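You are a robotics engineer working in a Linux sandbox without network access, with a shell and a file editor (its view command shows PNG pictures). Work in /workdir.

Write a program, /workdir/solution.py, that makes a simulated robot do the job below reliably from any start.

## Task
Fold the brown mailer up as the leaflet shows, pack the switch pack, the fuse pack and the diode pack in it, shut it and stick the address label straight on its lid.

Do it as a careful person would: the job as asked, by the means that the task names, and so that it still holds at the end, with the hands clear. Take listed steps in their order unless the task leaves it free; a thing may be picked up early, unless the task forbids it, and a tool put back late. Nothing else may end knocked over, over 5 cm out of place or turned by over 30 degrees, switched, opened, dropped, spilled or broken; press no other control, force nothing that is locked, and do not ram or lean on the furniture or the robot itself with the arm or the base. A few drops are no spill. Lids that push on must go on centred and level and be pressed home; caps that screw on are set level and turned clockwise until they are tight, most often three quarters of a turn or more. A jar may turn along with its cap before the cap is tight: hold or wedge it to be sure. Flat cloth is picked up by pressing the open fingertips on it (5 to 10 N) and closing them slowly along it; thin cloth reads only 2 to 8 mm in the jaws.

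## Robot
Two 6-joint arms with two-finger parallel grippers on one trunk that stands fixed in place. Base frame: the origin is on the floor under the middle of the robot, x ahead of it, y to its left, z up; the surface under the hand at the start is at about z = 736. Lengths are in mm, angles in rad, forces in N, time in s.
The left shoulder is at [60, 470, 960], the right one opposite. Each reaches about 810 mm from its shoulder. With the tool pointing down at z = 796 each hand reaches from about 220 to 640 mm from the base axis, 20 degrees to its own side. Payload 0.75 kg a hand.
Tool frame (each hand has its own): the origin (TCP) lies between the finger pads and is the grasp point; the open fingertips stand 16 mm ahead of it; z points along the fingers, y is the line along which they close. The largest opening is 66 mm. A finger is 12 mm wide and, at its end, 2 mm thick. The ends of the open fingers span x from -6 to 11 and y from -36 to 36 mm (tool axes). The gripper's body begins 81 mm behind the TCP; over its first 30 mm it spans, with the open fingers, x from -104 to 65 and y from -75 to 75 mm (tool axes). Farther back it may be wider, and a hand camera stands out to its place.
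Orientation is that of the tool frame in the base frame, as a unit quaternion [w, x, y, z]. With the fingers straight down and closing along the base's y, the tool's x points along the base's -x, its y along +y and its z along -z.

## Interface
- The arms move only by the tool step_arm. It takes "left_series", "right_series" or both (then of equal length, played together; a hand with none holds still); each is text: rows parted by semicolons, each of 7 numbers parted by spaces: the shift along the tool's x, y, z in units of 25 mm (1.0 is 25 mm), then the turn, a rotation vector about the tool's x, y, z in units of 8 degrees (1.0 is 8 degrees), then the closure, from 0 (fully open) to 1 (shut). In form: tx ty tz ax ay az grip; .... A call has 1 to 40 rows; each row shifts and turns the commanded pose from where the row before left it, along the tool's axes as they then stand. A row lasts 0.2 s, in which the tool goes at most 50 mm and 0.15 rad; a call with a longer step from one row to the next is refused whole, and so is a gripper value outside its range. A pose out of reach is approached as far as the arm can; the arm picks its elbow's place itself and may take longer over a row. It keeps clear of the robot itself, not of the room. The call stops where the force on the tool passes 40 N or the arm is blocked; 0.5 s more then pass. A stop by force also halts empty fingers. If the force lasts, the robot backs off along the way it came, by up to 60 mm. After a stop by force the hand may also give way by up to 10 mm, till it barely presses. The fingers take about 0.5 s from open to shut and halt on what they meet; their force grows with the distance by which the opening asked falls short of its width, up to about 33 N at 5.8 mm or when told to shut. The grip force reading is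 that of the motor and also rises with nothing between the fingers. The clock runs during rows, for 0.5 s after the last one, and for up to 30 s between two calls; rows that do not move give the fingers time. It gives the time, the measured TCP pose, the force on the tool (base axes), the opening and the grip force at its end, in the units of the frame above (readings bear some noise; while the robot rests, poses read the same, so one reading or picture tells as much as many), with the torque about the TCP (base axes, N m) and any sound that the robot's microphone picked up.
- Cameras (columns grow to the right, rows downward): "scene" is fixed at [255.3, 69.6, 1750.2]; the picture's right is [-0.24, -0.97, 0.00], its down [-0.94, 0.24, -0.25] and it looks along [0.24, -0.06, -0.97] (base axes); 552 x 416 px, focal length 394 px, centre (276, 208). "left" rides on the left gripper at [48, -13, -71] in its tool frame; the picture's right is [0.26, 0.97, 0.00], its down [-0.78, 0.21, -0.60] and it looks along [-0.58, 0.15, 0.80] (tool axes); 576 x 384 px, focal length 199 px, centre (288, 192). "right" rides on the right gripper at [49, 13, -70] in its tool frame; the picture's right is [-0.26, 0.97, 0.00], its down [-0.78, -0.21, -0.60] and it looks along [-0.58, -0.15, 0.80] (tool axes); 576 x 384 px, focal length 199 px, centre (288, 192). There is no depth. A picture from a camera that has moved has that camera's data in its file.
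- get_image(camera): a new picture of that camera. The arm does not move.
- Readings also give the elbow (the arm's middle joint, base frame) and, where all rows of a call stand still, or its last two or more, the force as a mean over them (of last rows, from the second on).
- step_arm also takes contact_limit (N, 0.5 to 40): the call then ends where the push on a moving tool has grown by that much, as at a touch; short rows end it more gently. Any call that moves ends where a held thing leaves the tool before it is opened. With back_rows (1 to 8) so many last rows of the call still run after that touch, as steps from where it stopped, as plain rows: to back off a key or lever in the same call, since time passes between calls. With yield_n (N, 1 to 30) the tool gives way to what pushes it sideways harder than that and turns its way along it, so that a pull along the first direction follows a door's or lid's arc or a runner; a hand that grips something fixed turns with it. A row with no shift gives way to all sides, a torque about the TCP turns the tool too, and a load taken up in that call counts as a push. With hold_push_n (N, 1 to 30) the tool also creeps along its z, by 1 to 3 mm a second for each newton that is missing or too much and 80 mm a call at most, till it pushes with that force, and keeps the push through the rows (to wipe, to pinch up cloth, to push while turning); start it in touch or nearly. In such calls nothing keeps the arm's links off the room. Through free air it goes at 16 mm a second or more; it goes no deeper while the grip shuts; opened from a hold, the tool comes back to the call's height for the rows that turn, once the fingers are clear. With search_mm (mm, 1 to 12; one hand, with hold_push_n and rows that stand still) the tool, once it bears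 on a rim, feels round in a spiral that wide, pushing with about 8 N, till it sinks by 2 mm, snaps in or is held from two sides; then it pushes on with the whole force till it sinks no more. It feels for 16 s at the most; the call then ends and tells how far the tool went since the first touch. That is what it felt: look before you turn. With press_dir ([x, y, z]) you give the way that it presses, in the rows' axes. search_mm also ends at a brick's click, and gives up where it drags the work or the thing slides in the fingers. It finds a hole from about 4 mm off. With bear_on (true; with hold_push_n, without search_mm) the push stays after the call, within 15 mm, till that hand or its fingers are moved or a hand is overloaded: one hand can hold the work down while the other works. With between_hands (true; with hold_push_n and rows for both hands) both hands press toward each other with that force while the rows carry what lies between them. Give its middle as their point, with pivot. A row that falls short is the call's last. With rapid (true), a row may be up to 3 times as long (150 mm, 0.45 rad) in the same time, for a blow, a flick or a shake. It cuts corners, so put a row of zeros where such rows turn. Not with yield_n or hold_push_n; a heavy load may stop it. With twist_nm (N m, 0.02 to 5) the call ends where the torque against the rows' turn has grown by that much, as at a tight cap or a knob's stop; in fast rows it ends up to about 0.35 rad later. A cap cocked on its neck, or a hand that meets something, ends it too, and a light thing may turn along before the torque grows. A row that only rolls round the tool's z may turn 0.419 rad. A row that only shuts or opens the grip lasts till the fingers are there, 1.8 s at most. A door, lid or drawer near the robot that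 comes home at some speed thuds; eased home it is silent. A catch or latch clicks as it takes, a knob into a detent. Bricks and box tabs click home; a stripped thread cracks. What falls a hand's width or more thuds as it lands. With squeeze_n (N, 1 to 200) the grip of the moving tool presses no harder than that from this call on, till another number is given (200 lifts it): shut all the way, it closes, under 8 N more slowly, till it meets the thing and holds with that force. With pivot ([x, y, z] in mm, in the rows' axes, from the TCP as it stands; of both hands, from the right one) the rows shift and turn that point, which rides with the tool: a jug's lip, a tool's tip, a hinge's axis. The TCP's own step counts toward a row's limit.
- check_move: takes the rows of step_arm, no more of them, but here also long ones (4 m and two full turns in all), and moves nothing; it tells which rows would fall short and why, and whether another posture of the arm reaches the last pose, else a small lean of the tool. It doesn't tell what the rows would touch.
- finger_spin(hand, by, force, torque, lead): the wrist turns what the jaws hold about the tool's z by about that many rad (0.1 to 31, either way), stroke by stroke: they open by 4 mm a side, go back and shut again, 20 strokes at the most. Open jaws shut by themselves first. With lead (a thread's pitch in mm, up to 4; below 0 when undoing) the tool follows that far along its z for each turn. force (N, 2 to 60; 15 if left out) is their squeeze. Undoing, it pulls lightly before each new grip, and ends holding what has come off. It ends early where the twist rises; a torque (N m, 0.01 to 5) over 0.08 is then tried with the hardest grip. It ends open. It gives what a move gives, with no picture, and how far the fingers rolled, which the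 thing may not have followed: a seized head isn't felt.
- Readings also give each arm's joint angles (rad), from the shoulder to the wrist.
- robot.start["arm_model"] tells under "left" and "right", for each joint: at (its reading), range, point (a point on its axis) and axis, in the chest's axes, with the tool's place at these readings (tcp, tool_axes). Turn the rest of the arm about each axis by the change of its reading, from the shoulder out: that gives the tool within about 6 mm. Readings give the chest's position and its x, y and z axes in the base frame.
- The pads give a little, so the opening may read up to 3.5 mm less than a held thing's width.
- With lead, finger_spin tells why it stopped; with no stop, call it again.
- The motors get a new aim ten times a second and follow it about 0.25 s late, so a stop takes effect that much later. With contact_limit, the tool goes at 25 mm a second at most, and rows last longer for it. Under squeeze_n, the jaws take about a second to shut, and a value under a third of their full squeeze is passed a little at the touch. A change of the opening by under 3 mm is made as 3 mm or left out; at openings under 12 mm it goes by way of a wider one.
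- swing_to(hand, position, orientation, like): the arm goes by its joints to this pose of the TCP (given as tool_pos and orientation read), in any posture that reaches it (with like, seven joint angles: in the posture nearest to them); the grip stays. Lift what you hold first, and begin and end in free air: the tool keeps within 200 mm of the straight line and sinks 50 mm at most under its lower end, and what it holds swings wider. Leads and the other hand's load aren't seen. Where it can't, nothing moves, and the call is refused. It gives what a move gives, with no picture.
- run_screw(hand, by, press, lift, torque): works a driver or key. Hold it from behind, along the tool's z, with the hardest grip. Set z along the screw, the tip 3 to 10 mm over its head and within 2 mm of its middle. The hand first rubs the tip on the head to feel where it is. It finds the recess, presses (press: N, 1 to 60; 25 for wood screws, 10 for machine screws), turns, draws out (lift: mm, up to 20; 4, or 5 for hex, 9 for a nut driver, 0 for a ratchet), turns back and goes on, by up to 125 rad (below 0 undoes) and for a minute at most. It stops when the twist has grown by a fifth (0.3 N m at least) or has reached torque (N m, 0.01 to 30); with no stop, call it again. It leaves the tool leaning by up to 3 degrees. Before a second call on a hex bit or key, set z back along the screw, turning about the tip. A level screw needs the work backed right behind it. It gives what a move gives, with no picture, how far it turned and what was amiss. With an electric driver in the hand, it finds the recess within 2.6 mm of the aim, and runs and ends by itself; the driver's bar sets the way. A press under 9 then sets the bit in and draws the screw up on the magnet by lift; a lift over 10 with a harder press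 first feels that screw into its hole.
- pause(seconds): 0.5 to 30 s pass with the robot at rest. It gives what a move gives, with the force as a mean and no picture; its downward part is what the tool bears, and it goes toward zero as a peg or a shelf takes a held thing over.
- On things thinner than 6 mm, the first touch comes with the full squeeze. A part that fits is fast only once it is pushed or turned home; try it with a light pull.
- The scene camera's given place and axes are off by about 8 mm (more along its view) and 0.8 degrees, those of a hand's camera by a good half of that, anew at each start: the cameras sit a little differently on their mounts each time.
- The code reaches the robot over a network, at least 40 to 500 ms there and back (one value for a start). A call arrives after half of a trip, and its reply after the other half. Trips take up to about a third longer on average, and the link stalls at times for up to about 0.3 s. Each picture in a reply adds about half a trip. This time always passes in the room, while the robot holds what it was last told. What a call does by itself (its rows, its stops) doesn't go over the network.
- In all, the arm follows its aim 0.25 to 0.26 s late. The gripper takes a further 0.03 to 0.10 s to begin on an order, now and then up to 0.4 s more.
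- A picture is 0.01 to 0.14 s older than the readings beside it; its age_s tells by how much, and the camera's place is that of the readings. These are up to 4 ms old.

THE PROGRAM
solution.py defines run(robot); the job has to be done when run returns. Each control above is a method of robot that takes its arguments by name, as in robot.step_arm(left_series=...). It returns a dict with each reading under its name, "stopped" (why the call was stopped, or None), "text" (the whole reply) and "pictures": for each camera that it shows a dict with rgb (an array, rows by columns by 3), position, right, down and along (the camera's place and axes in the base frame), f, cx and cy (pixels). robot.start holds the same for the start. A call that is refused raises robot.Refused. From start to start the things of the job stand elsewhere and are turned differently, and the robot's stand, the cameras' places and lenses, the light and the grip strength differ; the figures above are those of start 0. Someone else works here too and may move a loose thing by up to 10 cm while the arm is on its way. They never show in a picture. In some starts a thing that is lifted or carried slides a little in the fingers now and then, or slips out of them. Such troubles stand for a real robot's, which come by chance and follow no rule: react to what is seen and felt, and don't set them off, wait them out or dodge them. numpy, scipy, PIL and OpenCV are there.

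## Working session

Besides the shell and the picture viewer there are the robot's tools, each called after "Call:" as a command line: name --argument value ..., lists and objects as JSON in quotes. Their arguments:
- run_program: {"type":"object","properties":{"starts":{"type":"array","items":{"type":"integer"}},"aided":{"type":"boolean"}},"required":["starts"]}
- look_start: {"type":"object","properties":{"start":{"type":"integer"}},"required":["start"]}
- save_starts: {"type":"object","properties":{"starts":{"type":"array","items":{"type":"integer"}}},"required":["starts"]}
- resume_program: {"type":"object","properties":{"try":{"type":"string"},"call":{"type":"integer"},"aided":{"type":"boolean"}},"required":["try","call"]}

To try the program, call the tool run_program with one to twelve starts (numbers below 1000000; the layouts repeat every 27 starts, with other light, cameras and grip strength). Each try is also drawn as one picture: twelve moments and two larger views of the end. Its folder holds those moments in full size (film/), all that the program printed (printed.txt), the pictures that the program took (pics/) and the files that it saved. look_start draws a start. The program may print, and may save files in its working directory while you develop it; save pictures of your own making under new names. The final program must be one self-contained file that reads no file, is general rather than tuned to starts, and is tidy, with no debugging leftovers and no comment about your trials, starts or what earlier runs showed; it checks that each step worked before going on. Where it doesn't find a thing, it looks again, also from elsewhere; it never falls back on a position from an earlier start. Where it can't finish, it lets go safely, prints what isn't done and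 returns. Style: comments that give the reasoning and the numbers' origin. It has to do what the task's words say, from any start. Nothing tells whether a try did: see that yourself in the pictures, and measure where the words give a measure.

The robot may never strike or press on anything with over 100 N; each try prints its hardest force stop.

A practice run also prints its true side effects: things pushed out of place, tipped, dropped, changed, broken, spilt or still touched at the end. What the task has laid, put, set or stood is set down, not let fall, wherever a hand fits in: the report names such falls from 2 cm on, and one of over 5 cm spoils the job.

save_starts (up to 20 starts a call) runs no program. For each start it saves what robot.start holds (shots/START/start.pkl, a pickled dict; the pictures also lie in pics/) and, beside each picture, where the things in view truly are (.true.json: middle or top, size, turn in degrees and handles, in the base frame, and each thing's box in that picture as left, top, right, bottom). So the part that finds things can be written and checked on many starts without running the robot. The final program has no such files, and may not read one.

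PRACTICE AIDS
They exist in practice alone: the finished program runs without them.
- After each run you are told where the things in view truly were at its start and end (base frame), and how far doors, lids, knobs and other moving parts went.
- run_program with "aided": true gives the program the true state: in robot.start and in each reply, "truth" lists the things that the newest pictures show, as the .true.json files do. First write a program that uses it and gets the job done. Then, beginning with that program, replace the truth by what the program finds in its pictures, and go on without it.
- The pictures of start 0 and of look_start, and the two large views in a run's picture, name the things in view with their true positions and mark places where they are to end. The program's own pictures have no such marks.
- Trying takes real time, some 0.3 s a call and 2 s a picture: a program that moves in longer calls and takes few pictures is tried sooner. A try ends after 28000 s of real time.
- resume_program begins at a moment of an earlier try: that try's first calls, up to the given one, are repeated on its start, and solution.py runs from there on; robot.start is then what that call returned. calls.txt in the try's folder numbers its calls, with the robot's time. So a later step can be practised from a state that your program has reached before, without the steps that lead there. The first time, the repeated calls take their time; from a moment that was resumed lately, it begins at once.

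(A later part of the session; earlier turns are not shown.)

Call:
run_program --starts '[51,52,53,81,85,61,62,56,71,76,77,69]' --aided true

```text
start 51: the program crashed; ended at 1461 s after 637 calls; force stops 0; side effects: none; picture: runs/131_start51/film.png
truly, at the start (base frame, mm): brown mailer middle [469.0, -199.0, 747.0], turned 139.0 degrees; switch pack middle [468.0, 232.0, 753.0], turned -177.0 degrees; brown mailer inside top [467.0, -202.0, 748.0], turned 139.0 degrees; fuse pack middle [359.0, 110.0, 753.0], turned 73.0 degrees; diode pack middle [327.0, 185.0, 753.0], turned -83.0 degrees; address label middle [602.0, 149.0, 821.0], turned -71.0 degrees; brown mailer right wall top middle [356.0, -101.0, 747.0], turned to -0.0 degrees (shut 90.0, open 0.0); brown mailer right outer wall middle [382.0, -124.0, 747.0], turned to -0.0 degrees (shut 90.0, open 0.0); brown mailer right back ear middle [338.0, -194.0, 747.0], turned to 0.0 degrees (shut 90.0, open 0.0); brown mailer right inner wall middle [330.0, -79.0, 747.0], turned to -0.0 degrees (shut 90.0, open 0.0); brown mailer right lid wing middle [290.0, -261.0, 747.0], turned to 0.0 degrees (shut 90.0, open 0.0); brown mailer right front ear middle [445.0, -70.0, 747.0], turned to -0.0 degrees (shut 90.0, open 0.0); brown mailer back wall middle [415.0, -262.0, 747.0], turned to -0.0 degrees (shut 90.0, open 0.0); brown mailer lid middle [362.0, -324.0, 747.0], turned to -0.0 degrees (shut 90.0, open 0.0); brown mailer front wall middle [523.0, -136.0, 747.0], turned to 0.0 degrees (shut 90.0, open 0.0); brown mailer tuck flap middle [311.0, -382.0, 747.0], turned to -0.0 degrees (shut 90.0, open 0.0)
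truly, at the end (base frame, mm): address label middle [384.0, -95.0, 810.0], turned -142.0 degrees; thumb screw middle [578.0, -601.0, 804.0], turned -85.0 degrees; thumb screw middle [590.0, -742.0, 804.0], turned -85.0 degrees; case cover middle [601.0, -701.0, 805.0], turned -85.0 degrees; torch body middle [601.0, -701.0, 782.0], turned -85.0 degrees; grip clip middle [645.0, -661.0, 789.0], turned -85.0 degrees; scrap tray middle [479.0, -909.0, 758.0], turned -85.0 degrees
truly, parts that move: brown mailer right wall top turns from 90 (shut) to 0 (open) degrees: -0 at the start, -0.1 to 142.6 on the way, 88.5 at the end; brown mailer right outer wall turns from 90 (shut) to 0 (open) degrees: -0 at the start, -0 to 89.6 on the way, 89.6 at the end; brown mailer right back ear turns from 90 (shut) to 0 (open) degrees: 0 at the start, -1 to 141.7 on the way, 89.5 at the end; brown mailer right inner wall turns from 90 (shut) to 0 (open) degrees: -0 at the start, -3.1 to 96 on the way, 90.9 at the end; brown mailer right lid wing turns from 90 (shut) to 0 (open) degrees: 0 at the start, -0.1 to 160.2 on the way, 90.3 at the end; brown mailer right front ear turns from 90 (shut) to 0 (open) degrees: -0 at the start, -1.9 to 129.1 on the way, 89.4 at the end; brown mailer back wall turns from 90 (shut) to 0 (open) degrees: -0 at the start, -0 to 137.9 on the way, 91.1 at the end; brown mailer lid turns from 90 (shut) to 0 (open) degrees: -0 at the start, -2.2 to 91.5 on the way, 91.5 at the end
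The mailer is packed, shut and labelled.
test

start 52: the program crashed; ended at 1717 s after 875 calls; force stops 1, the hardest at 42 N; side effects: none; picture: runs/131_start52/film.png
truly, at the start (base frame, mm): brown mailer middle [262.0, -189.0, 740.0], turned -125.0 degrees; switch pack middle [292.0, 118.0, 746.0], turned 124.0 degrees; brown mailer inside top [265.0, -191.0, 741.0], turned -125.0 degrees; fuse pack middle [269.0, 33.0, 746.0], turned -149.0 degrees; diode pack middle [483.0, -74.0, 746.0], turned 64.0 degrees; address label middle [424.0, 85.0, 814.0], turned -111.0 degrees; brown mailer back wall middle [330.0, -237.0, 740.0], turned to -0.0 degrees (shut 90.0, open 0.0); label feeder middle [480.0, 63.0, 776.0], turned -111.0 degrees; brown mailer lid middle [396.0, -284.0, 740.0], turned to -0.0 degrees (shut 90.0, open 0.0); brown mailer left back ear middle [387.0, -152.0, 740.0], turned to 0.0 degrees (shut 90.0, open 0.0); brown mailer left lid wing middle [451.0, -206.0, 740.0], turned to 0.0 degrees (shut 90.0, open 0.0); brown mailer left inner wall middle [367.0, -39.0, 740.0], turned to -0.0 degrees (shut 90.0, open 0.0); brown mailer right back ear middle [270.0, -320.0, 740.0], turned to 0.0 degrees (shut 90.0, open 0.0); brown mailer right lid wing middle [342.0, -361.0, 740.0], turned to 0.0 degrees (shut 90.0, open 0.0); brown mailer left outer wall middle [328.0, -95.0, 740.0], turned to -0.0 degrees (shut 90.0, open 0.0); brown mailer left wall top middle [348.0, -66.0, 740.0], turned to -0.0 degrees (shut 90.0, open 0.0)
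truly, at the end (base frame, mm): address label middle [309.0, -216.0, 803.0], turned -132.0 degrees; thumb screw middle [293.0, -696.0, 797.0], turned -100.0 degrees; case cover middle [289.0, -799.0, 798.0], turned -100.0 degrees; grip clip middle [342.0, -772.0, 782.0], turned -100.0 degrees; torch body middle [289.0, -799.0, 775.0], turned -100.0 degrees; leaflet middle [573.0, -855.0, 871.0], turned -100.0 degrees; brown mailer right wall top middle [265.0, -258.0, 803.0], turned to 85.2 degrees (shut 90.0, open 0.0); brown mailer right outer wall middle [263.0, -261.0, 772.0], turned to 89.6 degrees (shut 90.0, open 0.0); brown mailer right inner wall middle [267.0, -255.0, 773.0], turned to 94.2 degrees (shut 90.0, open 0.0)
truly, parts that move: brown mailer back wall turns from 90 (shut) to 0 (open) degrees: -0 at the start, -0 to 139.7 on the way, 91.2 at the end; brown mailer lid turns from 90 (shut) to 0 (open) degrees: -0 at the start, -1 to 91.5 on the way, 91.5 at the end; brown mailer left back ear turns from 90 (shut) to 0 (open) degrees: 0 at the start, -1 to 142 on the way, 89.4 at the end; brown mailer left lid wing turns from 90 (shut) to 0 (open) degrees: 0 at the start, -3.4 to 162.1 on the way, 90.9 at the end; brown mailer left inner wall turns from 90 (shut) to 0 (open) degrees: -0 at the start, -0 to 96.9 on the way, 95.5 at the end; brown mailer right back ear turns from 90 (shut) to 0 (open) degrees: 0 at the start, -7.2 to 143.1 on the way, 89.5 at the end; brown mailer right lid wing turns from 90 (shut) to 0 (open) degrees: 0 at the start, 0 to 160.5 on the way, 90.1 at the end; brown mailer left outer wall turns from 90 (shut) to 0 (open) degrees: -0 at the start, -0 to 90.4 on the way, 89.6 at the end
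The mailer is packed, shut and labelled.
test

start 53: the program crashed; ended at 1345 s after 596 calls; force stops 0; side effects: none; picture: runs/131_start53/film.png
truly, at the start (base frame, mm): brown mailer middle [393.0, -179.0, 744.0], turned 62.0 degrees; switch pack middle [274.0, 100.0, 751.0], turned -16.0 degrees; brown mailer inside top [389.0, -177.0, 746.0], turned 62.0 degrees; fuse pack middle [387.0, 74.0, 751.0], turned 133.0 degrees; diode pack middle [295.0, 185.0, 751.0], turned 109.0 degrees; address label middle [459.0, 171.0, 818.0], turned -86.0 degrees; label feeder middle [519.0, 176.0, 780.0], turned -86.0 degrees; brown mailer back wall middle [319.0, -140.0, 744.0], turned to -0.0 degrees (shut 90.0, open 0.0); brown mailer left outer wall middle [339.0, -281.0, 744.0], turned to -0.0 degrees (shut 90.0, open 0.0); brown mailer front wall middle [466.0, -218.0, 744.0], turned to 0.0 degrees (shut 90.0, open 0.0); brown mailer left back ear middle [273.0, -232.0, 744.0], turned to 0.0 degrees (shut 90.0, open 0.0); brown mailer left front ear middle [417.0, -308.0, 744.0], turned to -0.0 degrees (shut 90.0, open 0.0); brown mailer left wall top middle [323.0, -312.0, 744.0], turned to -0.0 degrees (shut 90.0, open 0.0); brown mailer right outer wall middle [447.0, -78.0, 744.0], turned to -0.0 degrees (shut 90.0, open 0.0); brown mailer right back ear middle [369.0, -50.0, 744.0], turned to 0.0 degrees (shut 90.0, open 0.0); brown mailer lid middle [248.0, -102.0, 744.0], turned to -0.0 degrees (shut 90.0, open 0.0)
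truly, at the end (base frame, mm): brown mailer inside top [470.0, -90.0, 746.0], turned -131.0 degrees; address label middle [458.0, -101.0, 807.0], turned -129.0 degrees; thumb screw middle [469.0, -600.0, 801.0], turned -85.0 degrees; thumb screw middle [482.0, -741.0, 801.0], turned -85.0 degrees; case cover middle [493.0, -700.0, 802.0], turned -85.0 degrees; torch body middle [493.0, -700.0, 780.0], turned -85.0 degrees; grip clip middle [537.0, -660.0, 786.0], turned -85.0 degrees; scrap tray middle [372.0, -908.0, 755.0], turned -85.0 degrees; label feeder middle [519.0, 176.0, 780.0], turned -86.0 degrees
truly, parts that move: brown mailer back wall turns from 90 (shut) to 0 (open) degrees: -0 at the start, -0 to 139.1 on the way, 91.2 at the end; brown mailer left outer wall turns from 90 (shut) to 0 (open) degrees: -0 at the start, -0 to 90.4 on the way, 89.6 at the end; brown mailer front wall turns from 90 (shut) to 0 (open) degrees: 0 at the start, 0 to 136.4 on the way, 89.2 at the end; brown mailer left back ear turns from 90 (shut) to 0 (open) degrees: 0 at the start, -0.9 to 143.6 on the way, 89.5 at the end; brown mailer left front ear turns from 90 (shut) to 0 (open) degrees: -0 at the start, -2.3 to 134 on the way, 89.5 at the end; brown mailer left wall top turns from 90 (shut) to 0 (open) degrees: -0 at the start, -0 to 82.3 on the way, 82.3 at the end; brown mailer right outer wall turns from 90 (shut) to 0 (open) degrees: -0 at the start, -0 to 90.4 on the way, 89.6 at the end; brown mailer right back ear turns from 90 (shut) to 0 (open) degrees: 0 at the start, -6.6 to 144.3 on the way, 89.5 at the end
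The mailer is packed, shut and labelled.
test

start 81: the program crashed; ended at 1912 s after 878 calls; force stops 0; side effects: none; picture: runs/131_start81/film.png
truly, at the start (base frame, mm): brown mailer middle [406.0, -111.0, 747.0], turned -129.0 degrees; switch pack middle [404.0, 105.0, 754.0], turned 121.0 degrees; brown mailer inside top [409.0, -113.0, 749.0], turned -129.0 degrees; fuse pack middle [424.0, 185.0, 754.0], turned -158.0 degrees; diode pack middle [598.0, 109.0, 754.0], turned -28.0 degrees; address label middle [674.0, 129.0, 821.0], turned -113.0 degrees; brown mailer right front ear middle [279.0, -140.0, 747.0], turned to -0.0 degrees (shut 90.0, open 0.0); brown mailer front wall middle [342.0, -59.0, 747.0], turned to 0.0 degrees (shut 90.0, open 0.0); brown mailer right outer wall middle [334.0, -200.0, 747.0], turned to -0.0 degrees (shut 90.0, open 0.0); brown mailer right wall top middle [312.0, -228.0, 747.0], turned to -0.0 degrees (shut 90.0, open 0.0); brown mailer left front ear middle [407.0, 20.0, 747.0], turned to -0.0 degrees (shut 90.0, open 0.0); brown mailer left inner wall middle [522.0, 32.0, 747.0], turned to -0.0 degrees (shut 90.0, open 0.0); brown mailer right inner wall middle [291.0, -254.0, 747.0], turned to -0.0 degrees (shut 90.0, open 0.0); brown mailer left wall top middle [501.0, 6.0, 747.0], turned to -0.0 degrees (shut 90.0, open 0.0); brown mailer right back ear middle [405.0, -242.0, 747.0], turned to 0.0 degrees (shut 90.0, open 0.0); brown mailer back wall middle [471.0, -163.0, 747.0], turned to -0.0 degrees (shut 90.0, open 0.0)
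truly, at the end (base frame, mm): brown mailer middle [442.0, -57.0, 747.0], turned -120.0 degrees; switch pack middle [468.0, -16.0, 757.0], turned -31.0 degrees; fuse pack middle [443.0, -51.0, 757.0], turned 149.0 degrees; diode pack middle [419.0, -89.0, 757.0], turned -28.0 degrees; address label middle [674.0, 129.0, 821.0], turned -113.0 degrees; brown mailer tuck flap middle [391.0, -28.0, 870.0], turned to 31.2 degrees (shut 90.0, open 0.0); brown mailer lid middle [450.0, -62.0, 839.0], turned to 53.8 degrees (shut 90.0, open 0.0); brown mailer right lid wing middle [403.0, -117.0, 820.0], turned to 91.3 degrees (shut 90.0, open 0.0); brown mailer right wall top middle [402.0, -127.0, 811.0], turned to 84.2 degrees (shut 90.0, open 0.0); brown mailer left lid wing middle [474.0, 6.0, 820.0], turned to 91.3 degrees (shut 90.0, open 0.0); brown mailer front wall middle [397.0, -32.0, 778.0], turned to 90.7 degrees (shut 90.0, open 0.0); brown mailer right inner wall middle [404.0, -123.0, 780.0], turned to 95.1 degrees (shut 90.0, open 0.0); brown mailer right outer wall middle [400.0, -130.0, 779.0], turned to 89.6 degrees (shut 90.0, open 0.0); brown mailer left wall top middle [481.0, 12.0, 810.0], turned to 89.0 degrees (shut 90.0, open 0.0); brown mailer back wall middle [486.0, -83.0, 779.0], turned to 90.9 degrees (shut 90.0, open 0.0); brown mailer left outer wall middle [483.0, 15.0, 779.0], turned to 89.6 degrees (shut 90.0, open 0.0)
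truly, parts that move: brown mailer right front ear turns from 90 (shut) to 0 (open) degrees: -0 at the start, -1.7 to 128.9 on the way, 89.5 at the end; brown mailer front wall turns from 90 (shut) to 0 (open) degrees: 0 at the start, 0 to 135.8 on the way, 90.7 at the end; brown mailer right outer wall turns from 90 (shut) to 0 (open) degrees: -0 at the start, -0 to 90.4 on the way, 89.6 at the end; brown mailer right wall top turns from 90 (shut) to 0 (open) degrees: -0 at the start, -0.1 to 136 on the way, 84.2 at the end; brown mailer left front ear turns from 90 (shut) to 0 (open) degrees: -0 at the start, -1.7 to 128.2 on the way, 89.5 at the end; brown mailer left inner wall turns from 90 (shut) to 0 (open) degrees: -0 at the start, -0 to 98.7 on the way, 90.3 at the end; brown mailer right inner wall turns from 90 (shut) to 0 (open) degrees: -0 at the start, -0 to 107.9 on the way, 95.1 at the end; brown mailer left wall top turns from 90 (shut) to 0 (open) degrees: -0 at the start, -0 to 89 on the way, 89 at the end
test

start 85: the program crashed; ended at 1657 s after 741 calls; force stops 0; side effects: none; picture: runs/131_start85/film.png
truly, at the start (base frame, mm): brown mailer middle [393.0, 41.0, 744.0], turned -86.0 degrees; switch pack middle [369.0, 359.0, 750.0], turned 76.0 degrees; brown mailer inside top [397.0, 42.0, 745.0], turned -86.0 degrees; fuse pack middle [673.0, 184.0, 750.0], turned -175.0 degrees; diode pack middle [496.0, 347.0, 750.0], turned -70.0 degrees; address label middle [620.0, 309.0, 818.0], turned -89.0 degrees; brown mailer front wall middle [310.0, 35.0, 744.0], turned to 0.0 degrees (shut 90.0, open 0.0); brown mailer right front ear middle [319.0, -67.0, 744.0], turned to -0.0 degrees (shut 90.0, open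 0.0); brown mailer right outer wall middle [401.0, -73.0, 744.0], turned to -0.0 degrees (shut 90.0, open 0.0); brown mailer left front ear middle [303.0, 137.0, 744.0], turned to -0.0 degrees (shut 90.0, open 0.0); brown mailer right wall top middle [404.0, -108.0, 744.0], turned to -0.0 degrees (shut 90.0, open 0.0); brown mailer left outer wall middle [384.0, 156.0, 744.0], turned to -0.0 degrees (shut 90.0, open 0.0); brown mailer right inner wall middle [407.0, -142.0, 744.0], turned to -0.0 degrees (shut 90.0, open 0.0); brown mailer back wall middle [476.0, 48.0, 744.0], turned to -0.0 degrees (shut 90.0, open 0.0); brown mailer right back ear middle [482.0, -55.0, 744.0], turned to 0.0 degrees (shut 90.0, open 0.0); brown mailer left wall top middle [381.0, 191.0, 744.0], turned to -0.0 degrees (shut 90.0, open 0.0)
truly, at the end (base frame, mm): brown mailer middle [496.0, -134.0, 744.0], turned -101.0 degrees; switch pack middle [504.0, -103.0, 753.0], turned 167.0 degrees; fuse pack middle [491.0, -138.0, 753.0], turned 166.0 degrees; diode pack middle [481.0, -172.0, 753.0], turned -16.0 degrees; address label middle [620.0, 309.0, 818.0], turned -89.0 degrees; brown mailer tuck flap middle [440.0, -122.0, 857.0], turned to 51.0 degrees (shut 90.0, open 0.0); brown mailer left lid wing middle [507.0, -63.0, 817.0], turned to 91.4 degrees (shut 90.0, open 0.0); brown mailer left wall top middle [512.0, -55.0, 806.0], turned to 94.7 degrees (shut 90.0, open 0.0); brown mailer lid middle [506.0, -135.0, 836.0], turned to 53.5 degrees (shut 90.0, open 0.0); brown mailer right lid wing middle [479.0, -203.0, 817.0], turned to 91.3 degrees (shut 90.0, open 0.0); brown mailer left outer wall middle [513.0, -52.0, 775.0], turned to 89.6 degrees (shut 90.0, open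 0.0); brown mailer right wall top middle [481.0, -212.0, 807.0], turned to 83.8 degrees (shut 90.0, open 0.0); brown mailer front wall middle [446.0, -124.0, 775.0], turned to 90.8 degrees (shut 90.0, open 0.0); brown mailer right outer wall middle [480.0, -216.0, 775.0], turned to 89.6 degrees (shut 90.0, open 0.0); brown mailer back wall middle [546.0, -143.0, 775.0], turned to 91.1 degrees (shut 90.0, open 0.0); thumb screw middle [453.0, -414.0, 801.0], turned -98.0 degrees
truly, parts that move: brown mailer front wall turns from 90 (shut) to 0 (open) degrees: 0 at the start, -0.3 to 136.1 on the way, 90.8 at the end; brown mailer right front ear turns from 90 (shut) to 0 (open) degrees: -0 at the start, -2 to 129.5 on the way, 89.5 at the end; brown mailer right outer wall turns from 90 (shut) to 0 (open) degrees: -0 at the start, -0 to 90.4 on the way, 89.6 at the end; brown mailer left front ear turns from 90 (shut) to 0 (open) degrees: -0 at the start, -2 to 118 on the way, 89.5 at the end; brown mailer right wall top turns from 90 (shut) to 0 (open) degrees: -0 at the start, -0 to 137 on the way, 83.8 at the end; brown mailer left outer wall turns from 90 (shut) to 0 (open) degrees: -0 at the start, -0 to 90.4 on the way, 89.6 at the end; brown mailer right inner wall turns from 90 (shut) to 0 (open) degrees: -0 at the start, -0 to 99.9 on the way, 95.5 at the end; brown mailer back wall turns from 90 (shut) to 0 (open) degrees: -0 at the start, -0 to 139.5 on the way, 91.1 at the end
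test

start 61: the program crashed; ended at 1515 s after 763 calls; force stops 0; side effects: wp label is still touched; wp label does not stay where it was left; picture: runs/131_start61/film.png
truly, at the start (base frame, mm): brown mailer middle [351.0, -141.0, 734.0], turned -96.0 degrees; switch pack middle [277.0, 38.0, 741.0], turned -58.0 degrees; brown mailer inside top [355.0, -141.0, 736.0], turned -96.0 degrees; fuse pack middle [323.0, 204.0, 741.0], turned -1.0 degrees; diode pack middle [436.0, 105.0, 741.0], turned -26.0 degrees; address label middle [576.0, 47.0, 808.0], turned -91.0 degrees; brown mailer left inner wall middle [371.0, 42.0, 734.0], turned to -0.0 degrees (shut 90.0, open 0.0); brown mailer left wall top middle [367.0, 8.0, 734.0], turned to -0.0 degrees (shut 90.0, open 0.0); brown mailer left outer wall middle [363.0, -27.0, 734.0], turned to -0.0 degrees (shut 90.0, open 0.0); brown mailer front wall middle [269.0, -132.0, 734.0], turned to 0.0 degrees (shut 90.0, open 0.0); brown mailer left back ear middle [443.0, -48.0, 734.0], turned to 0.0 degrees (shut 90.0, open 0.0); brown mailer left front ear middle [281.0, -31.0, 734.0], turned to -0.0 degrees (shut 90.0, open 0.0); brown mailer back wall middle [434.0, -150.0, 734.0], turned to -0.0 degrees (shut 90.0, open 0.0); brown mailer right front ear middle [259.0, -234.0, 734.0], turned to -0.0 degrees (shut 90.0, open 0.0); brown mailer right outer wall middle [339.0, -255.0, 734.0], turned to -0.0 degrees (shut 90.0, open 0.0); label feeder middle [636.0, 45.0, 770.0], turned -91.0 degrees
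truly, at the end (base frame, mm): brown mailer middle [401.0, 62.0, 734.0], turned -29.0 degrees; address label middle [411.0, 9.0, 852.0], turned -74.0 degrees; brown mailer lid middle [401.0, 62.0, 795.0], turned to 91.5 degrees (shut 90.0, open 0.0); brown mailer right wall top middle [471.0, 24.0, 797.0], turned to 94.8 degrees (shut 90.0, open 0.0); brown mailer left wall top middle [330.0, 100.0, 797.0], turned to 90.0 degrees (shut 90.0, open 0.0); brown mailer right lid wing middle [465.0, 29.0, 772.0], turned to 90.2 degrees (shut 90.0, open 0.0); brown mailer left lid wing middle [338.0, 98.0, 772.0], turned to 89.6 degrees (shut 90.0, open 0.0); brown mailer right inner wall middle [468.0, 25.0, 766.0], turned to 84.5 degrees (shut 90.0, open 0.0); brown mailer right outer wall middle [474.0, 22.0, 766.0], turned to 89.6 degrees (shut 90.0, open 0.0); brown mailer back wall middle [425.0, 107.0, 766.0], turned to 91.1 degrees (shut 90.0, open 0.0); brown mailer left inner wall middle [334.0, 98.0, 767.0], turned to 89.3 degrees (shut 90.0, open 0.0); brown mailer left outer wall middle [328.0, 102.0, 766.0], turned to 89.6 degrees (shut 90.0, open 0.0); brown mailer tuck flap middle [378.0, 19.0, 765.0], turned to 88.1 degrees (shut 90.0, open 0.0); brown mailer front wall middle [376.0, 16.0, 765.0], turned to 89.3 degrees (shut 90.0, open 0.0); label feeder middle [636.0, 45.0, 770.0], turned -91.0 degrees; leaflet middle [802.0, -171.0, 865.0], turned -93.0 degrees
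truly, parts that move: brown mailer left inner wall turns from 90 (shut) to 0 (open) degrees: -0 at the start, -0 to 96.9 on the way, 89.3 at the end; brown mailer left wall top turns from 90 (shut) to 0 (open) degrees: -0 at the start, -0 to 90 on the way, 90 at the end; brown mailer left outer wall turns from 90 (shut) to 0 (open) degrees: -0 at the start, -0 to 90.4 on the way, 89.6 at the end; brown mailer front wall turns from 90 (shut) to 0 (open) degrees: 0 at the start, 0 to 136.9 on the way, 89.3 at the end; brown mailer left back ear turns from 90 (shut) to 0 (open) degrees: 0 at the start, -0.9 to 144 on the way, 89.5 at the end; brown mailer left front ear turns from 90 (shut) to 0 (open) degrees: -0 at the start, -3 to 133.4 on the way, 89.4 at the end; brown mailer back wall turns from 90 (shut) to 0 (open) degrees: -0 at the start, -0 to 139.4 on the way, 91.1 at the end; brown mailer right front ear turns from 90 (shut) to 0 (open) degrees: -0 at the start, -2.9 to 127 on the way, 89.4 at the end
test

start 62: the program crashed; ended at 1231 s after 588 calls; force stops 0; side effects: none; picture: runs/131_start62/film.png
truly, at the start (base frame, mm): brown mailer middle [407.0, -94.0, 738.0], turned 3.0 degrees; switch pack middle [252.0, 214.0, 744.0], turned 39.0 degrees; brown mailer inside top [407.0, -90.0, 739.0], turned 3.0 degrees; fuse pack middle [346.0, 226.0, 744.0], turned 27.0 degrees; diode pack middle [359.0, 307.0, 744.0], turned 112.0 degrees; address label middle [488.0, 155.0, 812.0], turned -60.0 degrees; label feeder middle [540.0, 185.0, 774.0], turned -60.0 degrees; brown mailer left outer wall middle [292.0, -100.0, 738.0], turned to -0.0 degrees (shut 90.0, open 0.0); brown mailer left back ear middle [300.0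, -18.0, 738.0], turned to 0.0 degrees (shut 90.0, open 0.0); brown mailer left wall top middle [257.0, -102.0, 738.0], turned to -0.0 degrees (shut 90.0, open 0.0); brown mailer back wall middle [402.0, -11.0, 738.0], turned to -0.0 degrees (shut 90.0, open 0.0); brown mailer left front ear middle [309.0, -181.0, 738.0], turned to -0.0 degrees (shut 90.0, open 0.0); brown mailer front wall middle [412.0, -176.0, 738.0], turned to 0.0 degrees (shut 90.0, open 0.0); brown mailer left inner wall middle [224.0, -104.0, 738.0], turned to -0.0 degrees (shut 90.0, open 0.0); brown mailer left lid wing middle [303.0, 65.0, 738.0], turned to 0.0 degrees (shut 90.0, open 0.0); brown mailer lid middle [398.0, 71.0, 738.0], turned to -0.0 degrees (shut 90.0, open 0.0)
truly, at the end (base frame, mm): brown mailer middle [353.0, 47.0, 738.0], turned 106.0 degrees; switch pack middle [252.0, 214.0, 744.0], turned 39.0 degrees; brown mailer inside top [349.0, 46.0, 739.0], turned 106.0 degrees; fuse pack middle [346.0, 226.0, 744.0], turned 27.0 degrees; diode pack middle [359.0, 307.0, 744.0], turned 112.0 degrees; address label middle [488.0, 155.0, 812.0], turned -60.0 degrees; brown mailer left lid wing middle [311.0, -64.0, 849.0], turned to -0.1 degrees (shut 90.0, open 0.0); brown mailer tuck flap middle [273.0, 24.0, 926.0], turned to 0.0 degrees (shut 90.0, open 0.0); brown mailer lid middle [285.0, 27.0, 849.0], turned to 1.4 degrees (shut 90.0, open 0.0); brown mailer right lid wing middle [259.0, 118.0, 849.0], turned to 0.1 degrees (shut 90.0, open 0.0); brown mailer left back ear middle [326.0, -68.0, 767.0], turned to -1.1 degrees (shut 90.0, open 0.0); brown mailer left front ear middle [437.0, -36.0, 767.0], turned to -1.2 degrees (shut 90.0, open 0.0); brown mailer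 right inner wall middle [327.0, 135.0, 802.0], turned to 66.1 degrees (shut 90.0, open 0.0); brown mailer right wall top middle [319.0, 164.0, 791.0], turned to 47.1 degrees (shut 90.0, open 0.0); brown mailer left outer wall middle [385.0, -64.0, 738.0], turned to 0.5 degrees (shut 90.0, open 0.0); brown mailer back wall middle [298.0, 31.0, 769.0], turned to 79.6 degrees (shut 90.0, open 0.0)
truly, parts that move: brown mailer left outer wall turns from 90 (shut) to 0 (open) degrees: -0 at the start, -0 to 1.8 on the way, 0.5 at the end; brown mailer left back ear turns from 90 (shut) to 0 (open) degrees: 0 at the start, -1.2 to 0 on the way, -1.1 at the end; brown mailer left wall top turns from 90 (shut) to 0 (open) degrees: -0 at the start, -0.2 to 0.1 on the way, -0.1 at the end; brown mailer back wall turns from 90 (shut) to 0 (open) degrees: -0 at the start, -0 to 136.7 on the way, 79.6 at the end; brown mailer left front ear turns from 90 (shut) to 0 (open) degrees: -0 at the start, -1.9 to -0 on the way, -1.2 at the end; brown mailer front wall turns from 90 (shut) to 0 (open) degrees: 0 at the start, 0 to 136 on the way, 79.1 at the end; brown mailer left inner wall turns from 90 (shut) to 0 (open) degrees: -0 at the start, -0 to 0.2 on the way, 0.1 at the end; brown mailer left lid wing turns from 90 (shut) to 0 (open) degrees: 0 at the start, -3.5 to 3.4 on the way, -0.1 at the end
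test

start 56: the program crashed; ended at 1568 s after 610 calls; force stops 1, the hardest at 40 N; side effects: none; picture: runs/131_start56/film.png
truly, at the start (base frame, mm): brown mailer middle [334.0, -116.0, 746.0], turned -86.0 degrees; switch pack middle [418.0, 158.0, 752.0], turned 167.0 degrees; brown mailer inside top [338.0, -116.0, 747.0], turned -86.0 degrees; fuse pack middle [510.0, 154.0, 752.0], turned 154.0 degrees; diode pack middle [340.0, 193.0, 752.0], turned -176.0 degrees; address label middle [586.0, 145.0, 820.0], turned -88.0 degrees; brown mailer left inner wall middle [319.0, 67.0, 746.0], turned to -0.0 degrees (shut 90.0, open 0.0); brown mailer left wall top middle [322.0, 33.0, 746.0], turned to -0.0 degrees (shut 90.0, open 0.0); brown mailer front wall middle [251.0, -123.0, 746.0], turned to 0.0 degrees (shut 90.0, open 0.0); brown mailer left front ear middle [244.0, -20.0, 746.0], turned to -0.0 degrees (shut 90.0, open 0.0); brown mailer left outer wall middle [325.0, -2.0, 746.0], turned to -0.0 degrees (shut 90.0, open 0.0); brown mailer left back ear middle [407.0, -8.0, 746.0], turned to 0.0 degrees (shut 90.0, open 0.0); brown mailer back wall middle [417.0, -110.0, 746.0], turned to -0.0 degrees (shut 90.0, open 0.0); brown mailer right front ear middle [260.0, -225.0, 746.0], turned to -0.0 degrees (shut 90.0, open 0.0); brown mailer right outer wall middle [343.0, -231.0, 746.0], turned to -0.0 degrees (shut 90.0, open 0.0); brown mailer left lid wing middle [490.0, -9.0, 746.0], turned to 0.0 degrees (shut 90.0, open 0.0)
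truly, at the end (base frame, mm): brown mailer middle [371.0, 13.0, 746.0], turned 91.0 degrees; switch pack middle [427.0, 259.0, 752.0], turned 171.0 degrees; brown mailer inside top [367.0, 13.0, 747.0], turned 91.0 degrees; fuse pack middle [525.0, 233.0, 752.0], turned 123.0 degrees; diode pack middle [340.0, 193.0, 752.0], turned -176.0 degrees; address label middle [586.0, 145.0, 820.0], turned -88.0 degrees; brown mailer tuck flap middle [289.0, 12.0, 934.0], turned to 0.8 degrees (shut 90.0, open 0.0); brown mailer left lid wing middle [302.0, -83.0, 857.0], turned to 0.7 degrees (shut 90.0, open 0.0); brown mailer lid middle [301.0, 12.0, 857.0], turned to 1.2 degrees (shut 90.0, open 0.0); brown mailer left front ear middle [430.0, -88.0, 775.0], turned to -1.1 degrees (shut 90.0, open 0.0); brown mailer front wall middle [428.0, 14.0, 776.0], turned to 79.4 degrees (shut 90.0, open 0.0); brown mailer right lid wing middle [299.0, 107.0, 857.0], turned to -0.7 degrees (shut 90.0, open 0.0); brown mailer left back ear middle [315.0, -90.0, 775.0], turned to -1.0 degrees (shut 90.0, open 0.0); brown mailer back wall middle [314.0, 13.0, 777.0], turned to 80.0 degrees (shut 90.0, open 0.0); brown mailer left outer wall middle [372.0, -102.0, 746.0], turned to 0.2 degrees (shut 90.0, open 0.0); brown mailer right inner wall middle [369.0, 115.0, 820.0], turned to 70.7 degrees (shut 90.0, open 0.0)
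truly, parts that move: brown mailer left inner wall turns from 90 (shut) to 0 (open) degrees: -0 at the start, -0 to -0 on the way, -0 at the end; brown mailer left wall top turns from 90 (shut) to 0 (open) degrees: -0 at the start, -0 to 0.1 on the way, 0 at the end; brown mailer front wall turns from 90 (shut) to 0 (open) degrees: 0 at the start, -0.2 to 136.4 on the way, 79.4 at the end; brown mailer left front ear turns from 90 (shut) to 0 (open) degrees: -0 at the start, -2.4 to -0 on the way, -1.1 at the end; brown mailer left outer wall turns from 90 (shut) to 0 (open) degrees: -0 at the start, -0 to 1.2 on the way, 0.2 at the end; brown mailer left back ear turns from 90 (shut) to 0 (open) degrees: 0 at the start, -1.1 to 0.1 on the way, -1 at the end; brown mailer back wall turns from 90 (shut) to 0 (open) degrees: -0 at the start, -0 to 137.3 on the way, 80 at the end; brown mailer right front ear turns from 90 (shut) to 0 (open) degrees: -0 at the start, -2.4 to 127.4 on the way, 84.2 at the end
test

start 71: the program crashed; ended at 1412 s after 636 calls; force stops 0; side effects: none; picture: runs/131_start71/film.png
truly, at the start (base frame, mm): brown mailer middle [391.0, -250.0, 745.0], turned -43.0 degrees; switch pack middle [385.0, 54.0, 751.0], turned -99.0 degrees; brown mailer inside top [393.0, -247.0, 746.0], turned -43.0 degrees; fuse pack middle [395.0, 162.0, 751.0], turned -154.0 degrees; diode pack middle [508.0, 96.0, 751.0], turned -83.0 degrees; address label middle [587.0, 139.0, 819.0], turned -124.0 degrees; brown mailer back wall middle [447.0, -188.0, 745.0], turned to -0.0 degrees (shut 90.0, open 0.0); brown mailer right back ear middle [521.0, -259.0, 745.0], turned to 0.0 degrees (shut 90.0, open 0.0); brown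 mailer left back ear middle [370.0, -120.0, 745.0], turned to 0.0 degrees (shut 90.0, open 0.0); brown mailer front wall middle [335.0, -311.0, 745.0], turned to 0.0 degrees (shut 90.0, open 0.0); brown mailer right outer wall middle [475.0, -327.0, 745.0], turned to -0.0 degrees (shut 90.0, open 0.0); brown mailer left outer wall middle [306.0, -172.0, 745.0], turned to -0.0 degrees (shut 90.0, open 0.0); brown mailer lid middle [502.0, -129.0, 745.0], turned to -0.0 degrees (shut 90.0, open 0.0); brown mailer right wall top middle [501.0, -351.0, 745.0], turned to -0.0 degrees (shut 90.0, open 0.0); brown mailer right front ear middle [411.0, -379.0, 745.0], turned to -0.0 degrees (shut 90.0, open 0.0); brown mailer left wall top middle [280.0, -148.0, 745.0], turned to -0.0 degrees (shut 90.0, open 0.0)
truly, at the end (base frame, mm): address label middle [426.0, -145.0, 808.0], turned -133.0 degrees; thumb screw middle [457.0, -647.0, 802.0], turned -95.0 degrees; case cover middle [463.0, -750.0, 803.0], turned -95.0 degrees; thumb screw middle [446.0, -788.0, 802.0], turned -95.0 degrees; torch body middle [463.0, -750.0, 780.0], turned -95.0 degrees; grip clip middle [514.0, -718.0, 787.0], turned -95.0 degrees; scrap tray middle [308.0, -934.0, 756.0], turned -95.0 degrees
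truly, parts that move: brown mailer back wall turns from 90 (shut) to 0 (open) degrees: -0 at the start, -0 to 138.4 on the way, 91.2 at the end; brown mailer right back ear turns from 90 (shut) to 0 (open) degrees: 0 at the start, -1 to 144.3 on the way, 89.5 at the end; brown mailer left back ear turns from 90 (shut) to 0 (open) degrees: 0 at the start, -5.5 to 144.1 on the way, 89.4 at the end; brown mailer front wall turns from 90 (shut) to 0 (open) degrees: 0 at the start, 0 to 136.1 on the way, 89.2 at the end; brown mailer right outer wall turns from 90 (shut) to 0 (open) degrees: -0 at the start, -0 to 90.4 on the way, 89.6 at the end; brown mailer left outer wall turns from 90 (shut) to 0 (open) degrees: -0 at the start, -0 to 90.4 on the way, 89.6 at the end; brown mailer lid turns from 90 (shut) to 0 (open) degrees: -0 at the start, -2.2 to 91.5 on the way, 91.5 at the end; brown mailer right wall top turns from 90 (shut) to 0 (open) degrees: -0 at the start, -0 to 138.3 on the way, 88 at the end
The mailer is packed, shut and labelled.
test

start 76: the program crashed; ended at 1405 s after 695 calls; force stops 0; side effects: none; picture: runs/131_start76/film.png
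truly, at the start (base frame, mm): brown mailer middle [358.0, -180.0, 744.0], turned -52.0 degrees; switch pack middle [293.0, 75.0, 751.0], turned -25.0 degrees; brown mailer inside top [362.0, -177.0, 746.0], turned -52.0 degrees; fuse pack middle [444.0, 155.0, 751.0], turned 133.0 degrees; diode pack middle [285.0, 176.0, 751.0], turned 164.0 degrees; address label middle [537.0, 183.0, 818.0], turned -72.0 degrees; brown mailer front wall middle [293.0, -230.0, 744.0], turned to 0.0 degrees (shut 90.0, open 0.0); brown mailer left outer wall middle [288.0, -89.0, 744.0], turned to -0.0 degrees (shut 90.0, open 0.0); brown mailer left front ear middle [231.0, -149.0, 744.0], turned to -0.0 degrees (shut 90.0, open 0.0); brown mailer left lid wing middle [430.0, -4.0, 744.0], turned to 0.0 degrees (shut 90.0, open 0.0); brown mailer back wall middle [424.0, -129.0, 744.0], turned to -0.0 degrees (shut 90.0, open 0.0); brown mailer left wall top middle [267.0, -61.0, 744.0], turned to -0.0 degrees (shut 90.0, open 0.0); brown mailer left back ear middle [360.0, -49.0, 744.0], turned to 0.0 degrees (shut 90.0, open 0.0); brown mailer left inner wall middle [246.0, -34.0, 744.0], turned to -0.0 degrees (shut 90.0, open 0.0); brown mailer right front ear middle [357.0, -311.0, 744.0], turned to -0.0 degrees (shut 90.0, open 0.0); brown mailer right outer wall middle [429.0, -271.0, 744.0], turned to -0.0 degrees (shut 90.0, open 0.0)
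truly, at the end (base frame, mm): address label middle [395.0, -163.0, 807.0], turned -143.0 degrees; thumb screw middle [499.0, -590.0, 801.0], turned -87.0 degrees; thumb screw middle [507.0, -731.0, 801.0], turned -87.0 degrees; case cover middle [519.0, -690.0, 802.0], turned -87.0 degrees; torch body middle [519.0, -690.0, 779.0], turned -87.0 degrees; grip clip middle [564.0, -652.0, 786.0], turned -87.0 degrees; scrap tray middle [391.0, -894.0, 755.0], turned -87.0 degrees; label feeder middle [594.0, 202.0, 780.0], turned -72.0 degrees
truly, parts that move: brown mailer front wall turns from 90 (shut) to 0 (open) degrees: 0 at the start, -0.1 to 137 on the way, 89.3 at the end; brown mailer left outer wall turns from 90 (shut) to 0 (open) degrees: -0 at the start, -0 to 90.4 on the way, 89.6 at the end; brown mailer left front ear turns from 90 (shut) to 0 (open) degrees: -0 at the start, -3 to 136.3 on the way, 89.4 at the end; brown mailer left lid wing turns from 90 (shut) to 0 (open) degrees: 0 at the start, -2.1 to 162.3 on the way, 91.5 at the end; brown mailer back wall turns from 90 (shut) to 0 (open) degrees: -0 at the start, -0 to 140.4 on the way, 91.1 at the end; brown mailer left wall top turns from 90 (shut) to 0 (open) degrees: -0 at the start, -0 to 137.8 on the way, 86 at the end; brown mailer left back ear turns from 90 (shut) to 0 (open) degrees: 0 at the start, -1 to 141.5 on the way, 89.4 at the end; brown mailer left inner wall turns from 90 (shut) to 0 (open) degrees: -0 at the start, -0 to 97.3 on the way, 93.4 at the end
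The mailer is packed, shut and labelled.
test

start 77: the program crashed; ended at 1385 s after 661 calls; force stops 0; side effects: none; picture: runs/131_start77/film.png
truly, at the start (base frame, mm): brown mailer middle [403.0, -169.0, 743.0], turned -111.0 degrees; switch pack middle [442.0, 184.0, 749.0], turned 13.0 degrees; brown mailer inside top [407.0, -170.0, 744.0], turned -111.0 degrees; fuse pack middle [555.0, 201.0, 749.0], turned -102.0 degrees; diode pack middle [354.0, 99.0, 749.0], turned -20.0 degrees; address label middle [605.0, 146.0, 816.0], turned -117.0 degrees; brown mailer front wall middle [326.0, -140.0, 743.0], turned to 0.0 degrees (shut 90.0, open 0.0); brown mailer left front ear middle [363.0, -44.0, 743.0], turned to -0.0 degrees (shut 90.0, open 0.0); brown mailer left outer wall middle [444.0, -61.0, 743.0], turned to -0.0 degrees (shut 90.0, open 0.0); brown mailer right front ear middle [290.0, -236.0, 743.0], turned to -0.0 degrees (shut 90.0, open 0.0); brown mailer left wall top middle [456.0, -29.0, 743.0], turned to -0.0 degrees (shut 90.0, open 0.0); brown mailer right outer wall middle [362.0, -276.0, 743.0], turned to -0.0 degrees (shut 90.0, open 0.0); brown mailer back wall middle [481.0, -198.0, 743.0], turned to -0.0 degrees (shut 90.0, open 0.0); brown mailer left inner wall middle [468.0, 3.0, 743.0], turned to -0.0 degrees (shut 90.0, open 0.0); brown mailer left back ear middle [515.0, -102.0, 743.0], turned to 0.0 degrees (shut 90.0, open 0.0); brown mailer right wall top middle [350.0, -309.0, 743.0], turned to -0.0 degrees (shut 90.0, open 0.0)
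truly, at the end (base frame, mm): address label middle [488.0, 102.0, 805.0], turned -46.0 degrees; thumb screw middle [343.0, -606.0, 800.0], turned -105.0 degrees; thumb screw middle [307.0, -744.0, 800.0], turned -105.0 degrees; case cover middle [331.0, -708.0, 801.0], turned -105.0 degrees; grip clip middle [386.0, -686.0, 784.0], turned -105.0 degrees; torch body middle [331.0, -708.0, 778.0], turned -105.0 degrees; brown mailer left wall top middle [411.0, 166.0, 806.0], turned to 83.9 degrees (shut 90.0, open 0.0); scrap tray middle [147.0, -863.0, 754.0], turned -105.0 degrees; brown mailer left outer wall middle [408.0, 168.0, 774.0], turned to 89.6 degrees (shut 90.0, open 0.0); dead battery middle [339.0, -919.0, 756.0], turned -99.0 degrees; brown mailer left inner wall middle [413.0, 163.0, 776.0], turned to 95.4 degrees (shut 90.0, open 0.0); leaflet middle [610.0, -787.0, 874.0], turned -105.0 degrees; brown mailer lid middle [468.0, 110.0, 803.0], turned to 91.5 degrees (shut 90.0, open 0.0); brown mailer back wall middle [503.0, 146.0, 774.0], turned to 91.2 degrees (shut 90.0, open 0.0)
truly, parts that move: brown mailer front wall turns from 90 (shut) to 0 (open) degrees: 0 at the start, 0 to 137.1 on the way, 89.2 at the end; brown mailer left front ear turns from 90 (shut) to 0 (open) degrees: -0 at the start, -3.1 to 133.7 on the way, 89.5 at the end; brown mailer left outer wall turns from 90 (shut) to 0 (open) degrees: -0 at the start, -0 to 90.4 on the way, 89.6 at the end; brown mailer right front ear turns from 90 (shut) to 0 (open) degrees: -0 at the start, -3.1 to 137.5 on the way, 89.4 at the end; brown mailer left wall top turns from 90 (shut) to 0 (open) degrees: -0 at the start, -0.1 to 109.1 on the way, 83.9 at the end; brown mailer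 right outer wall turns from 90 (shut) to 0 (open) degrees: -0 at the start, -0 to 90.4 on the way, 89.6 at the end; brown mailer back wall turns from 90 (shut) to 0 (open) degrees: -0 at the start, -0 to 138.7 on the way, 91.2 at the end; brown mailer left inner wall turns from 90 (shut) to 0 (open) degrees: -0 at the start, -2.9 to 97.4 on the way, 95.4 at the end
The mailer is packed, shut and labelled.
test

start 69: the program crashed; ended at 1400 s after 721 calls; force stops 0; side effects: none; picture: runs/131_start69/film.png
truly, at the start (base frame, mm): brown mailer middle [462.0, -212.0, 751.0], turned -137.0 degrees; switch pack middle [334.0, 149.0, 758.0], turned -41.0 degrees; brown mailer inside top [465.0, -215.0, 753.0], turned -137.0 degrees; fuse pack middle [478.0, 213.0, 758.0], turned -66.0 degrees; diode pack middle [401.0, 25.0, 758.0], turned -125.0 degrees; address label middle [563.0, 20.0, 825.0], turned -67.0 degrees; brown mailer left front ear middle [481.0, -83.0, 751.0], turned to -0.0 degrees (shut 90.0, open 0.0); brown mailer right front ear middle [332.0, -223.0, 751.0], turned to -0.0 degrees (shut 90.0, open 0.0); brown mailer front wall middle [405.0, -152.0, 751.0], turned to 0.0 degrees (shut 90.0, open 0.0); label feeder middle [618.0, 44.0, 787.0], turned -67.0 degrees; brown mailer right outer wall middle [378.0, -291.0, 751.0], turned to -0.0 degrees (shut 90.0, open 0.0); brown mailer right wall top middle [353.0, -315.0, 751.0], turned to -0.0 degrees (shut 90.0, open 0.0); brown mailer right inner wall middle [328.0, -338.0, 751.0], turned to -0.0 degrees (shut 90.0, open 0.0); brown mailer left outer wall middle [546.0, -133.0, 751.0], turned to -0.0 degrees (shut 90.0, open 0.0); brown mailer left wall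 top middle [571.0, -109.0, 751.0], turned to -0.0 degrees (shut 90.0, open 0.0); brown mailer left inner wall middle [596.0, -86.0, 751.0], turned to -0.0 degrees (shut 90.0, open 0.0)
truly, at the end (base frame, mm): address label middle [401.0, 149.0, 814.0], turned -38.0 degrees; thumb screw middle [516.0, -626.0, 808.0], turned -86.0 degrees; brown mailer left wall top middle [319.0, 207.0, 815.0], turned to 83.1 degrees (shut 90.0, open 0.0); case cover middle [537.0, -727.0, 809.0], turned -86.0 degrees; thumb screw middle [526.0, -768.0, 808.0], turned -86.0 degrees; brown mailer left outer wall middle [316.0, 209.0, 783.0], turned to 89.6 degrees (shut 90.0, open 0.0); brown mailer left lid wing middle [326.0, 203.0, 789.0], turned to 90.1 degrees (shut 90.0, open 0.0); brown mailer left inner wall middle [322.0, 205.0, 784.0], turned to 96.2 degrees (shut 90.0, open 0.0); torch body middle [537.0, -727.0, 786.0], turned -86.0 degrees; brown mailer back wall middle [414.0, 199.0, 783.0], turned to 91.2 degrees (shut 90.0, open 0.0); grip clip middle [582.0, -688.0, 793.0], turned -86.0 degrees; brown mailer left front ear middle [301.0, 184.0, 782.0], turned to 89.4 degrees (shut 90.0, open 0.0); brown mailer lid middle [383.0, 159.0, 812.0], turned to 91.5 degrees (shut 90.0, open 0.0); scrap tray middle [412.0, -932.0, 762.0], turned -86.0 degrees; brown mailer tuck flap middle [353.0, 120.0, 782.0], turned to 88.1 degrees (shut 90.0, open 0.0); brown mailer front wall middle [351.0, 117.0, 782.0], turned to 89.2 degrees (shut 90.0, open 0.0)
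truly, parts that move: brown mailer left front ear turns from 90 (shut) to 0 (open) degrees: -0 at the start, -2.8 to 127.7 on the way, 89.4 at the end; brown mailer right front ear turns from 90 (shut) to 0 (open) degrees: -0 at the start, -2.8 to 129.5 on the way, 89.4 at the end; brown mailer front wall turns from 90 (shut) to 0 (open) degrees: 0 at the start, 0 to 136.8 on the way, 89.2 at the end; brown mailer right outer wall turns from 90 (shut) to 0 (open) degrees: -0 at the start, -0 to 90.4 on the way, 89.6 at the end; brown mailer right wall top turns from 90 (shut) to 0 (open) degrees: -0 at the start, -0.1 to 102.7 on the way, 90.8 at the end; brown mailer right inner wall turns from 90 (shut) to 0 (open) degrees: -0 at the start, -0.7 to 99.3 on the way, 88.5 at the end; brown mailer left outer wall turns from 90 (shut) to 0 (open) degrees: -0 at the start, -0 to 90.4 on the way, 89.6 at the end; brown mailer left wall top turns from 90 (shut) to 0 (open) degrees: -0 at the start, -0.1 to 83.1 on the way, 83.1 at the end
The mailer is packed, shut and labelled.
test
```

```bash
cd /workdir && ./k.sh 131; cd dev; python3 lab.py 131
```

```text
== 131_start51
276 set R side up @281 > Ro40 Rt75
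333 745s STOP row 23 (left hand): the held thing left
== 131_start52
541 L front ear t @555 > LFe94
589 1067s STOP row 8 (right hand): the force on the to
572 roll L side in @577 > Lo25 Lt57
   ! a move was cut short 
652 fuse pack t pick669l @672
   ! the fuse pack is not in sight.
== 131_start53
room
   ! the fuse pack is not in the hand.
== 131_start56
291 R front ear @295 > RFe84
328 790s STOP row 6 (left hand): the force on the too
313 set R side up @318 > F72 Rt85 tip14
   ! a move was cut short 
366 press R side home @369 ERR384[Ri-12] > 
   ! it has not worked.
418 roll R side in @423 ERR429[B+14] ERR442[RFe+11 Ro-9] > B80 Ro50 Rt21 Ri71
   ! it has not worked.
449 roll R side in @453 ERR473[RFe+13] > 
   ! it has not worked.
480 roll R side in @484 ERR503[RFe+15] > 
   ! it has not worked.
== 131_start61
448 switch pack
   ! the switch pack is not where it was.
731 label pick737r
   ! the label is not in the hand.
749 label
   ! the label is out of reach.
756 label
   ! the label is out of reach.
763 1515s count:2750 < work:2736 < main:2931 < run:2883 GiveUp('6 tries to stick the label on have failed')
== 131_start62
130 back wall t D @171 ERR180[ d15/1] right hand out of reach, approached as f182 > 
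   ! a move was cut short 
386 roll R side in t t @411 ERR418[B+15] > B86 Ro51 Ri63
   ! it has not worked.
437 roll R side in @441 > 
   ! it has not worked.
467 roll R side in @471 > 
   ! it has not worked.
498 roll R side in @502 > 
   ! it has not worked.
526 roll R side in @530 > 
   ! it has not worked.
== 131_start69
== 131_start71
== 131_start76
== 131_start77
room
   ! the diode pack is not where it was.
== 131_start81
676 shut lid t @691 > lid50
   ! it has not worked.
722 crease tuck flap > 
   ! there is no place on the table where the arms can do this.
730 shut lid @734 > 
   ! it has not worked.
759 shut lid @763 > 
   ! it has not worked.
787 shut lid @792 > 
   ! it has not worked.
816 shut lid @820 > 
   ! it has not worked.
== 131_start85
562 shut lid @566 > lid49 tuck54 Lt95 Li85
   ! it has not worked.
593 shut lid @597 > 
   ! it has not worked.
623 shut lid @627 > 
   ! it has not worked.
653 shut lid @657 > 
   ! it has not worked.
682 shut lid @686 > 
   ! it has not worked.
712 shut lid @716 > 
   ! it has not worked.
131_start51 [19.4 10.2 63. ] yaw 0.0 tilt 3 est err -0.9
131_start52 [19.6  6.4 63. ] yaw -1.0 tilt 3 est err 0.7
131_start53 [ 23.2   6.9 111. ] yaw 4.0 tilt 41 est err 0.4
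131_start61 [ 34.4 -41.5 118. ] yaw -45.0 tilt 93 est err -0.1
131_start77 [ 17.    7.1 112. ] yaw -5.0 tilt 42 est err 0.3
```

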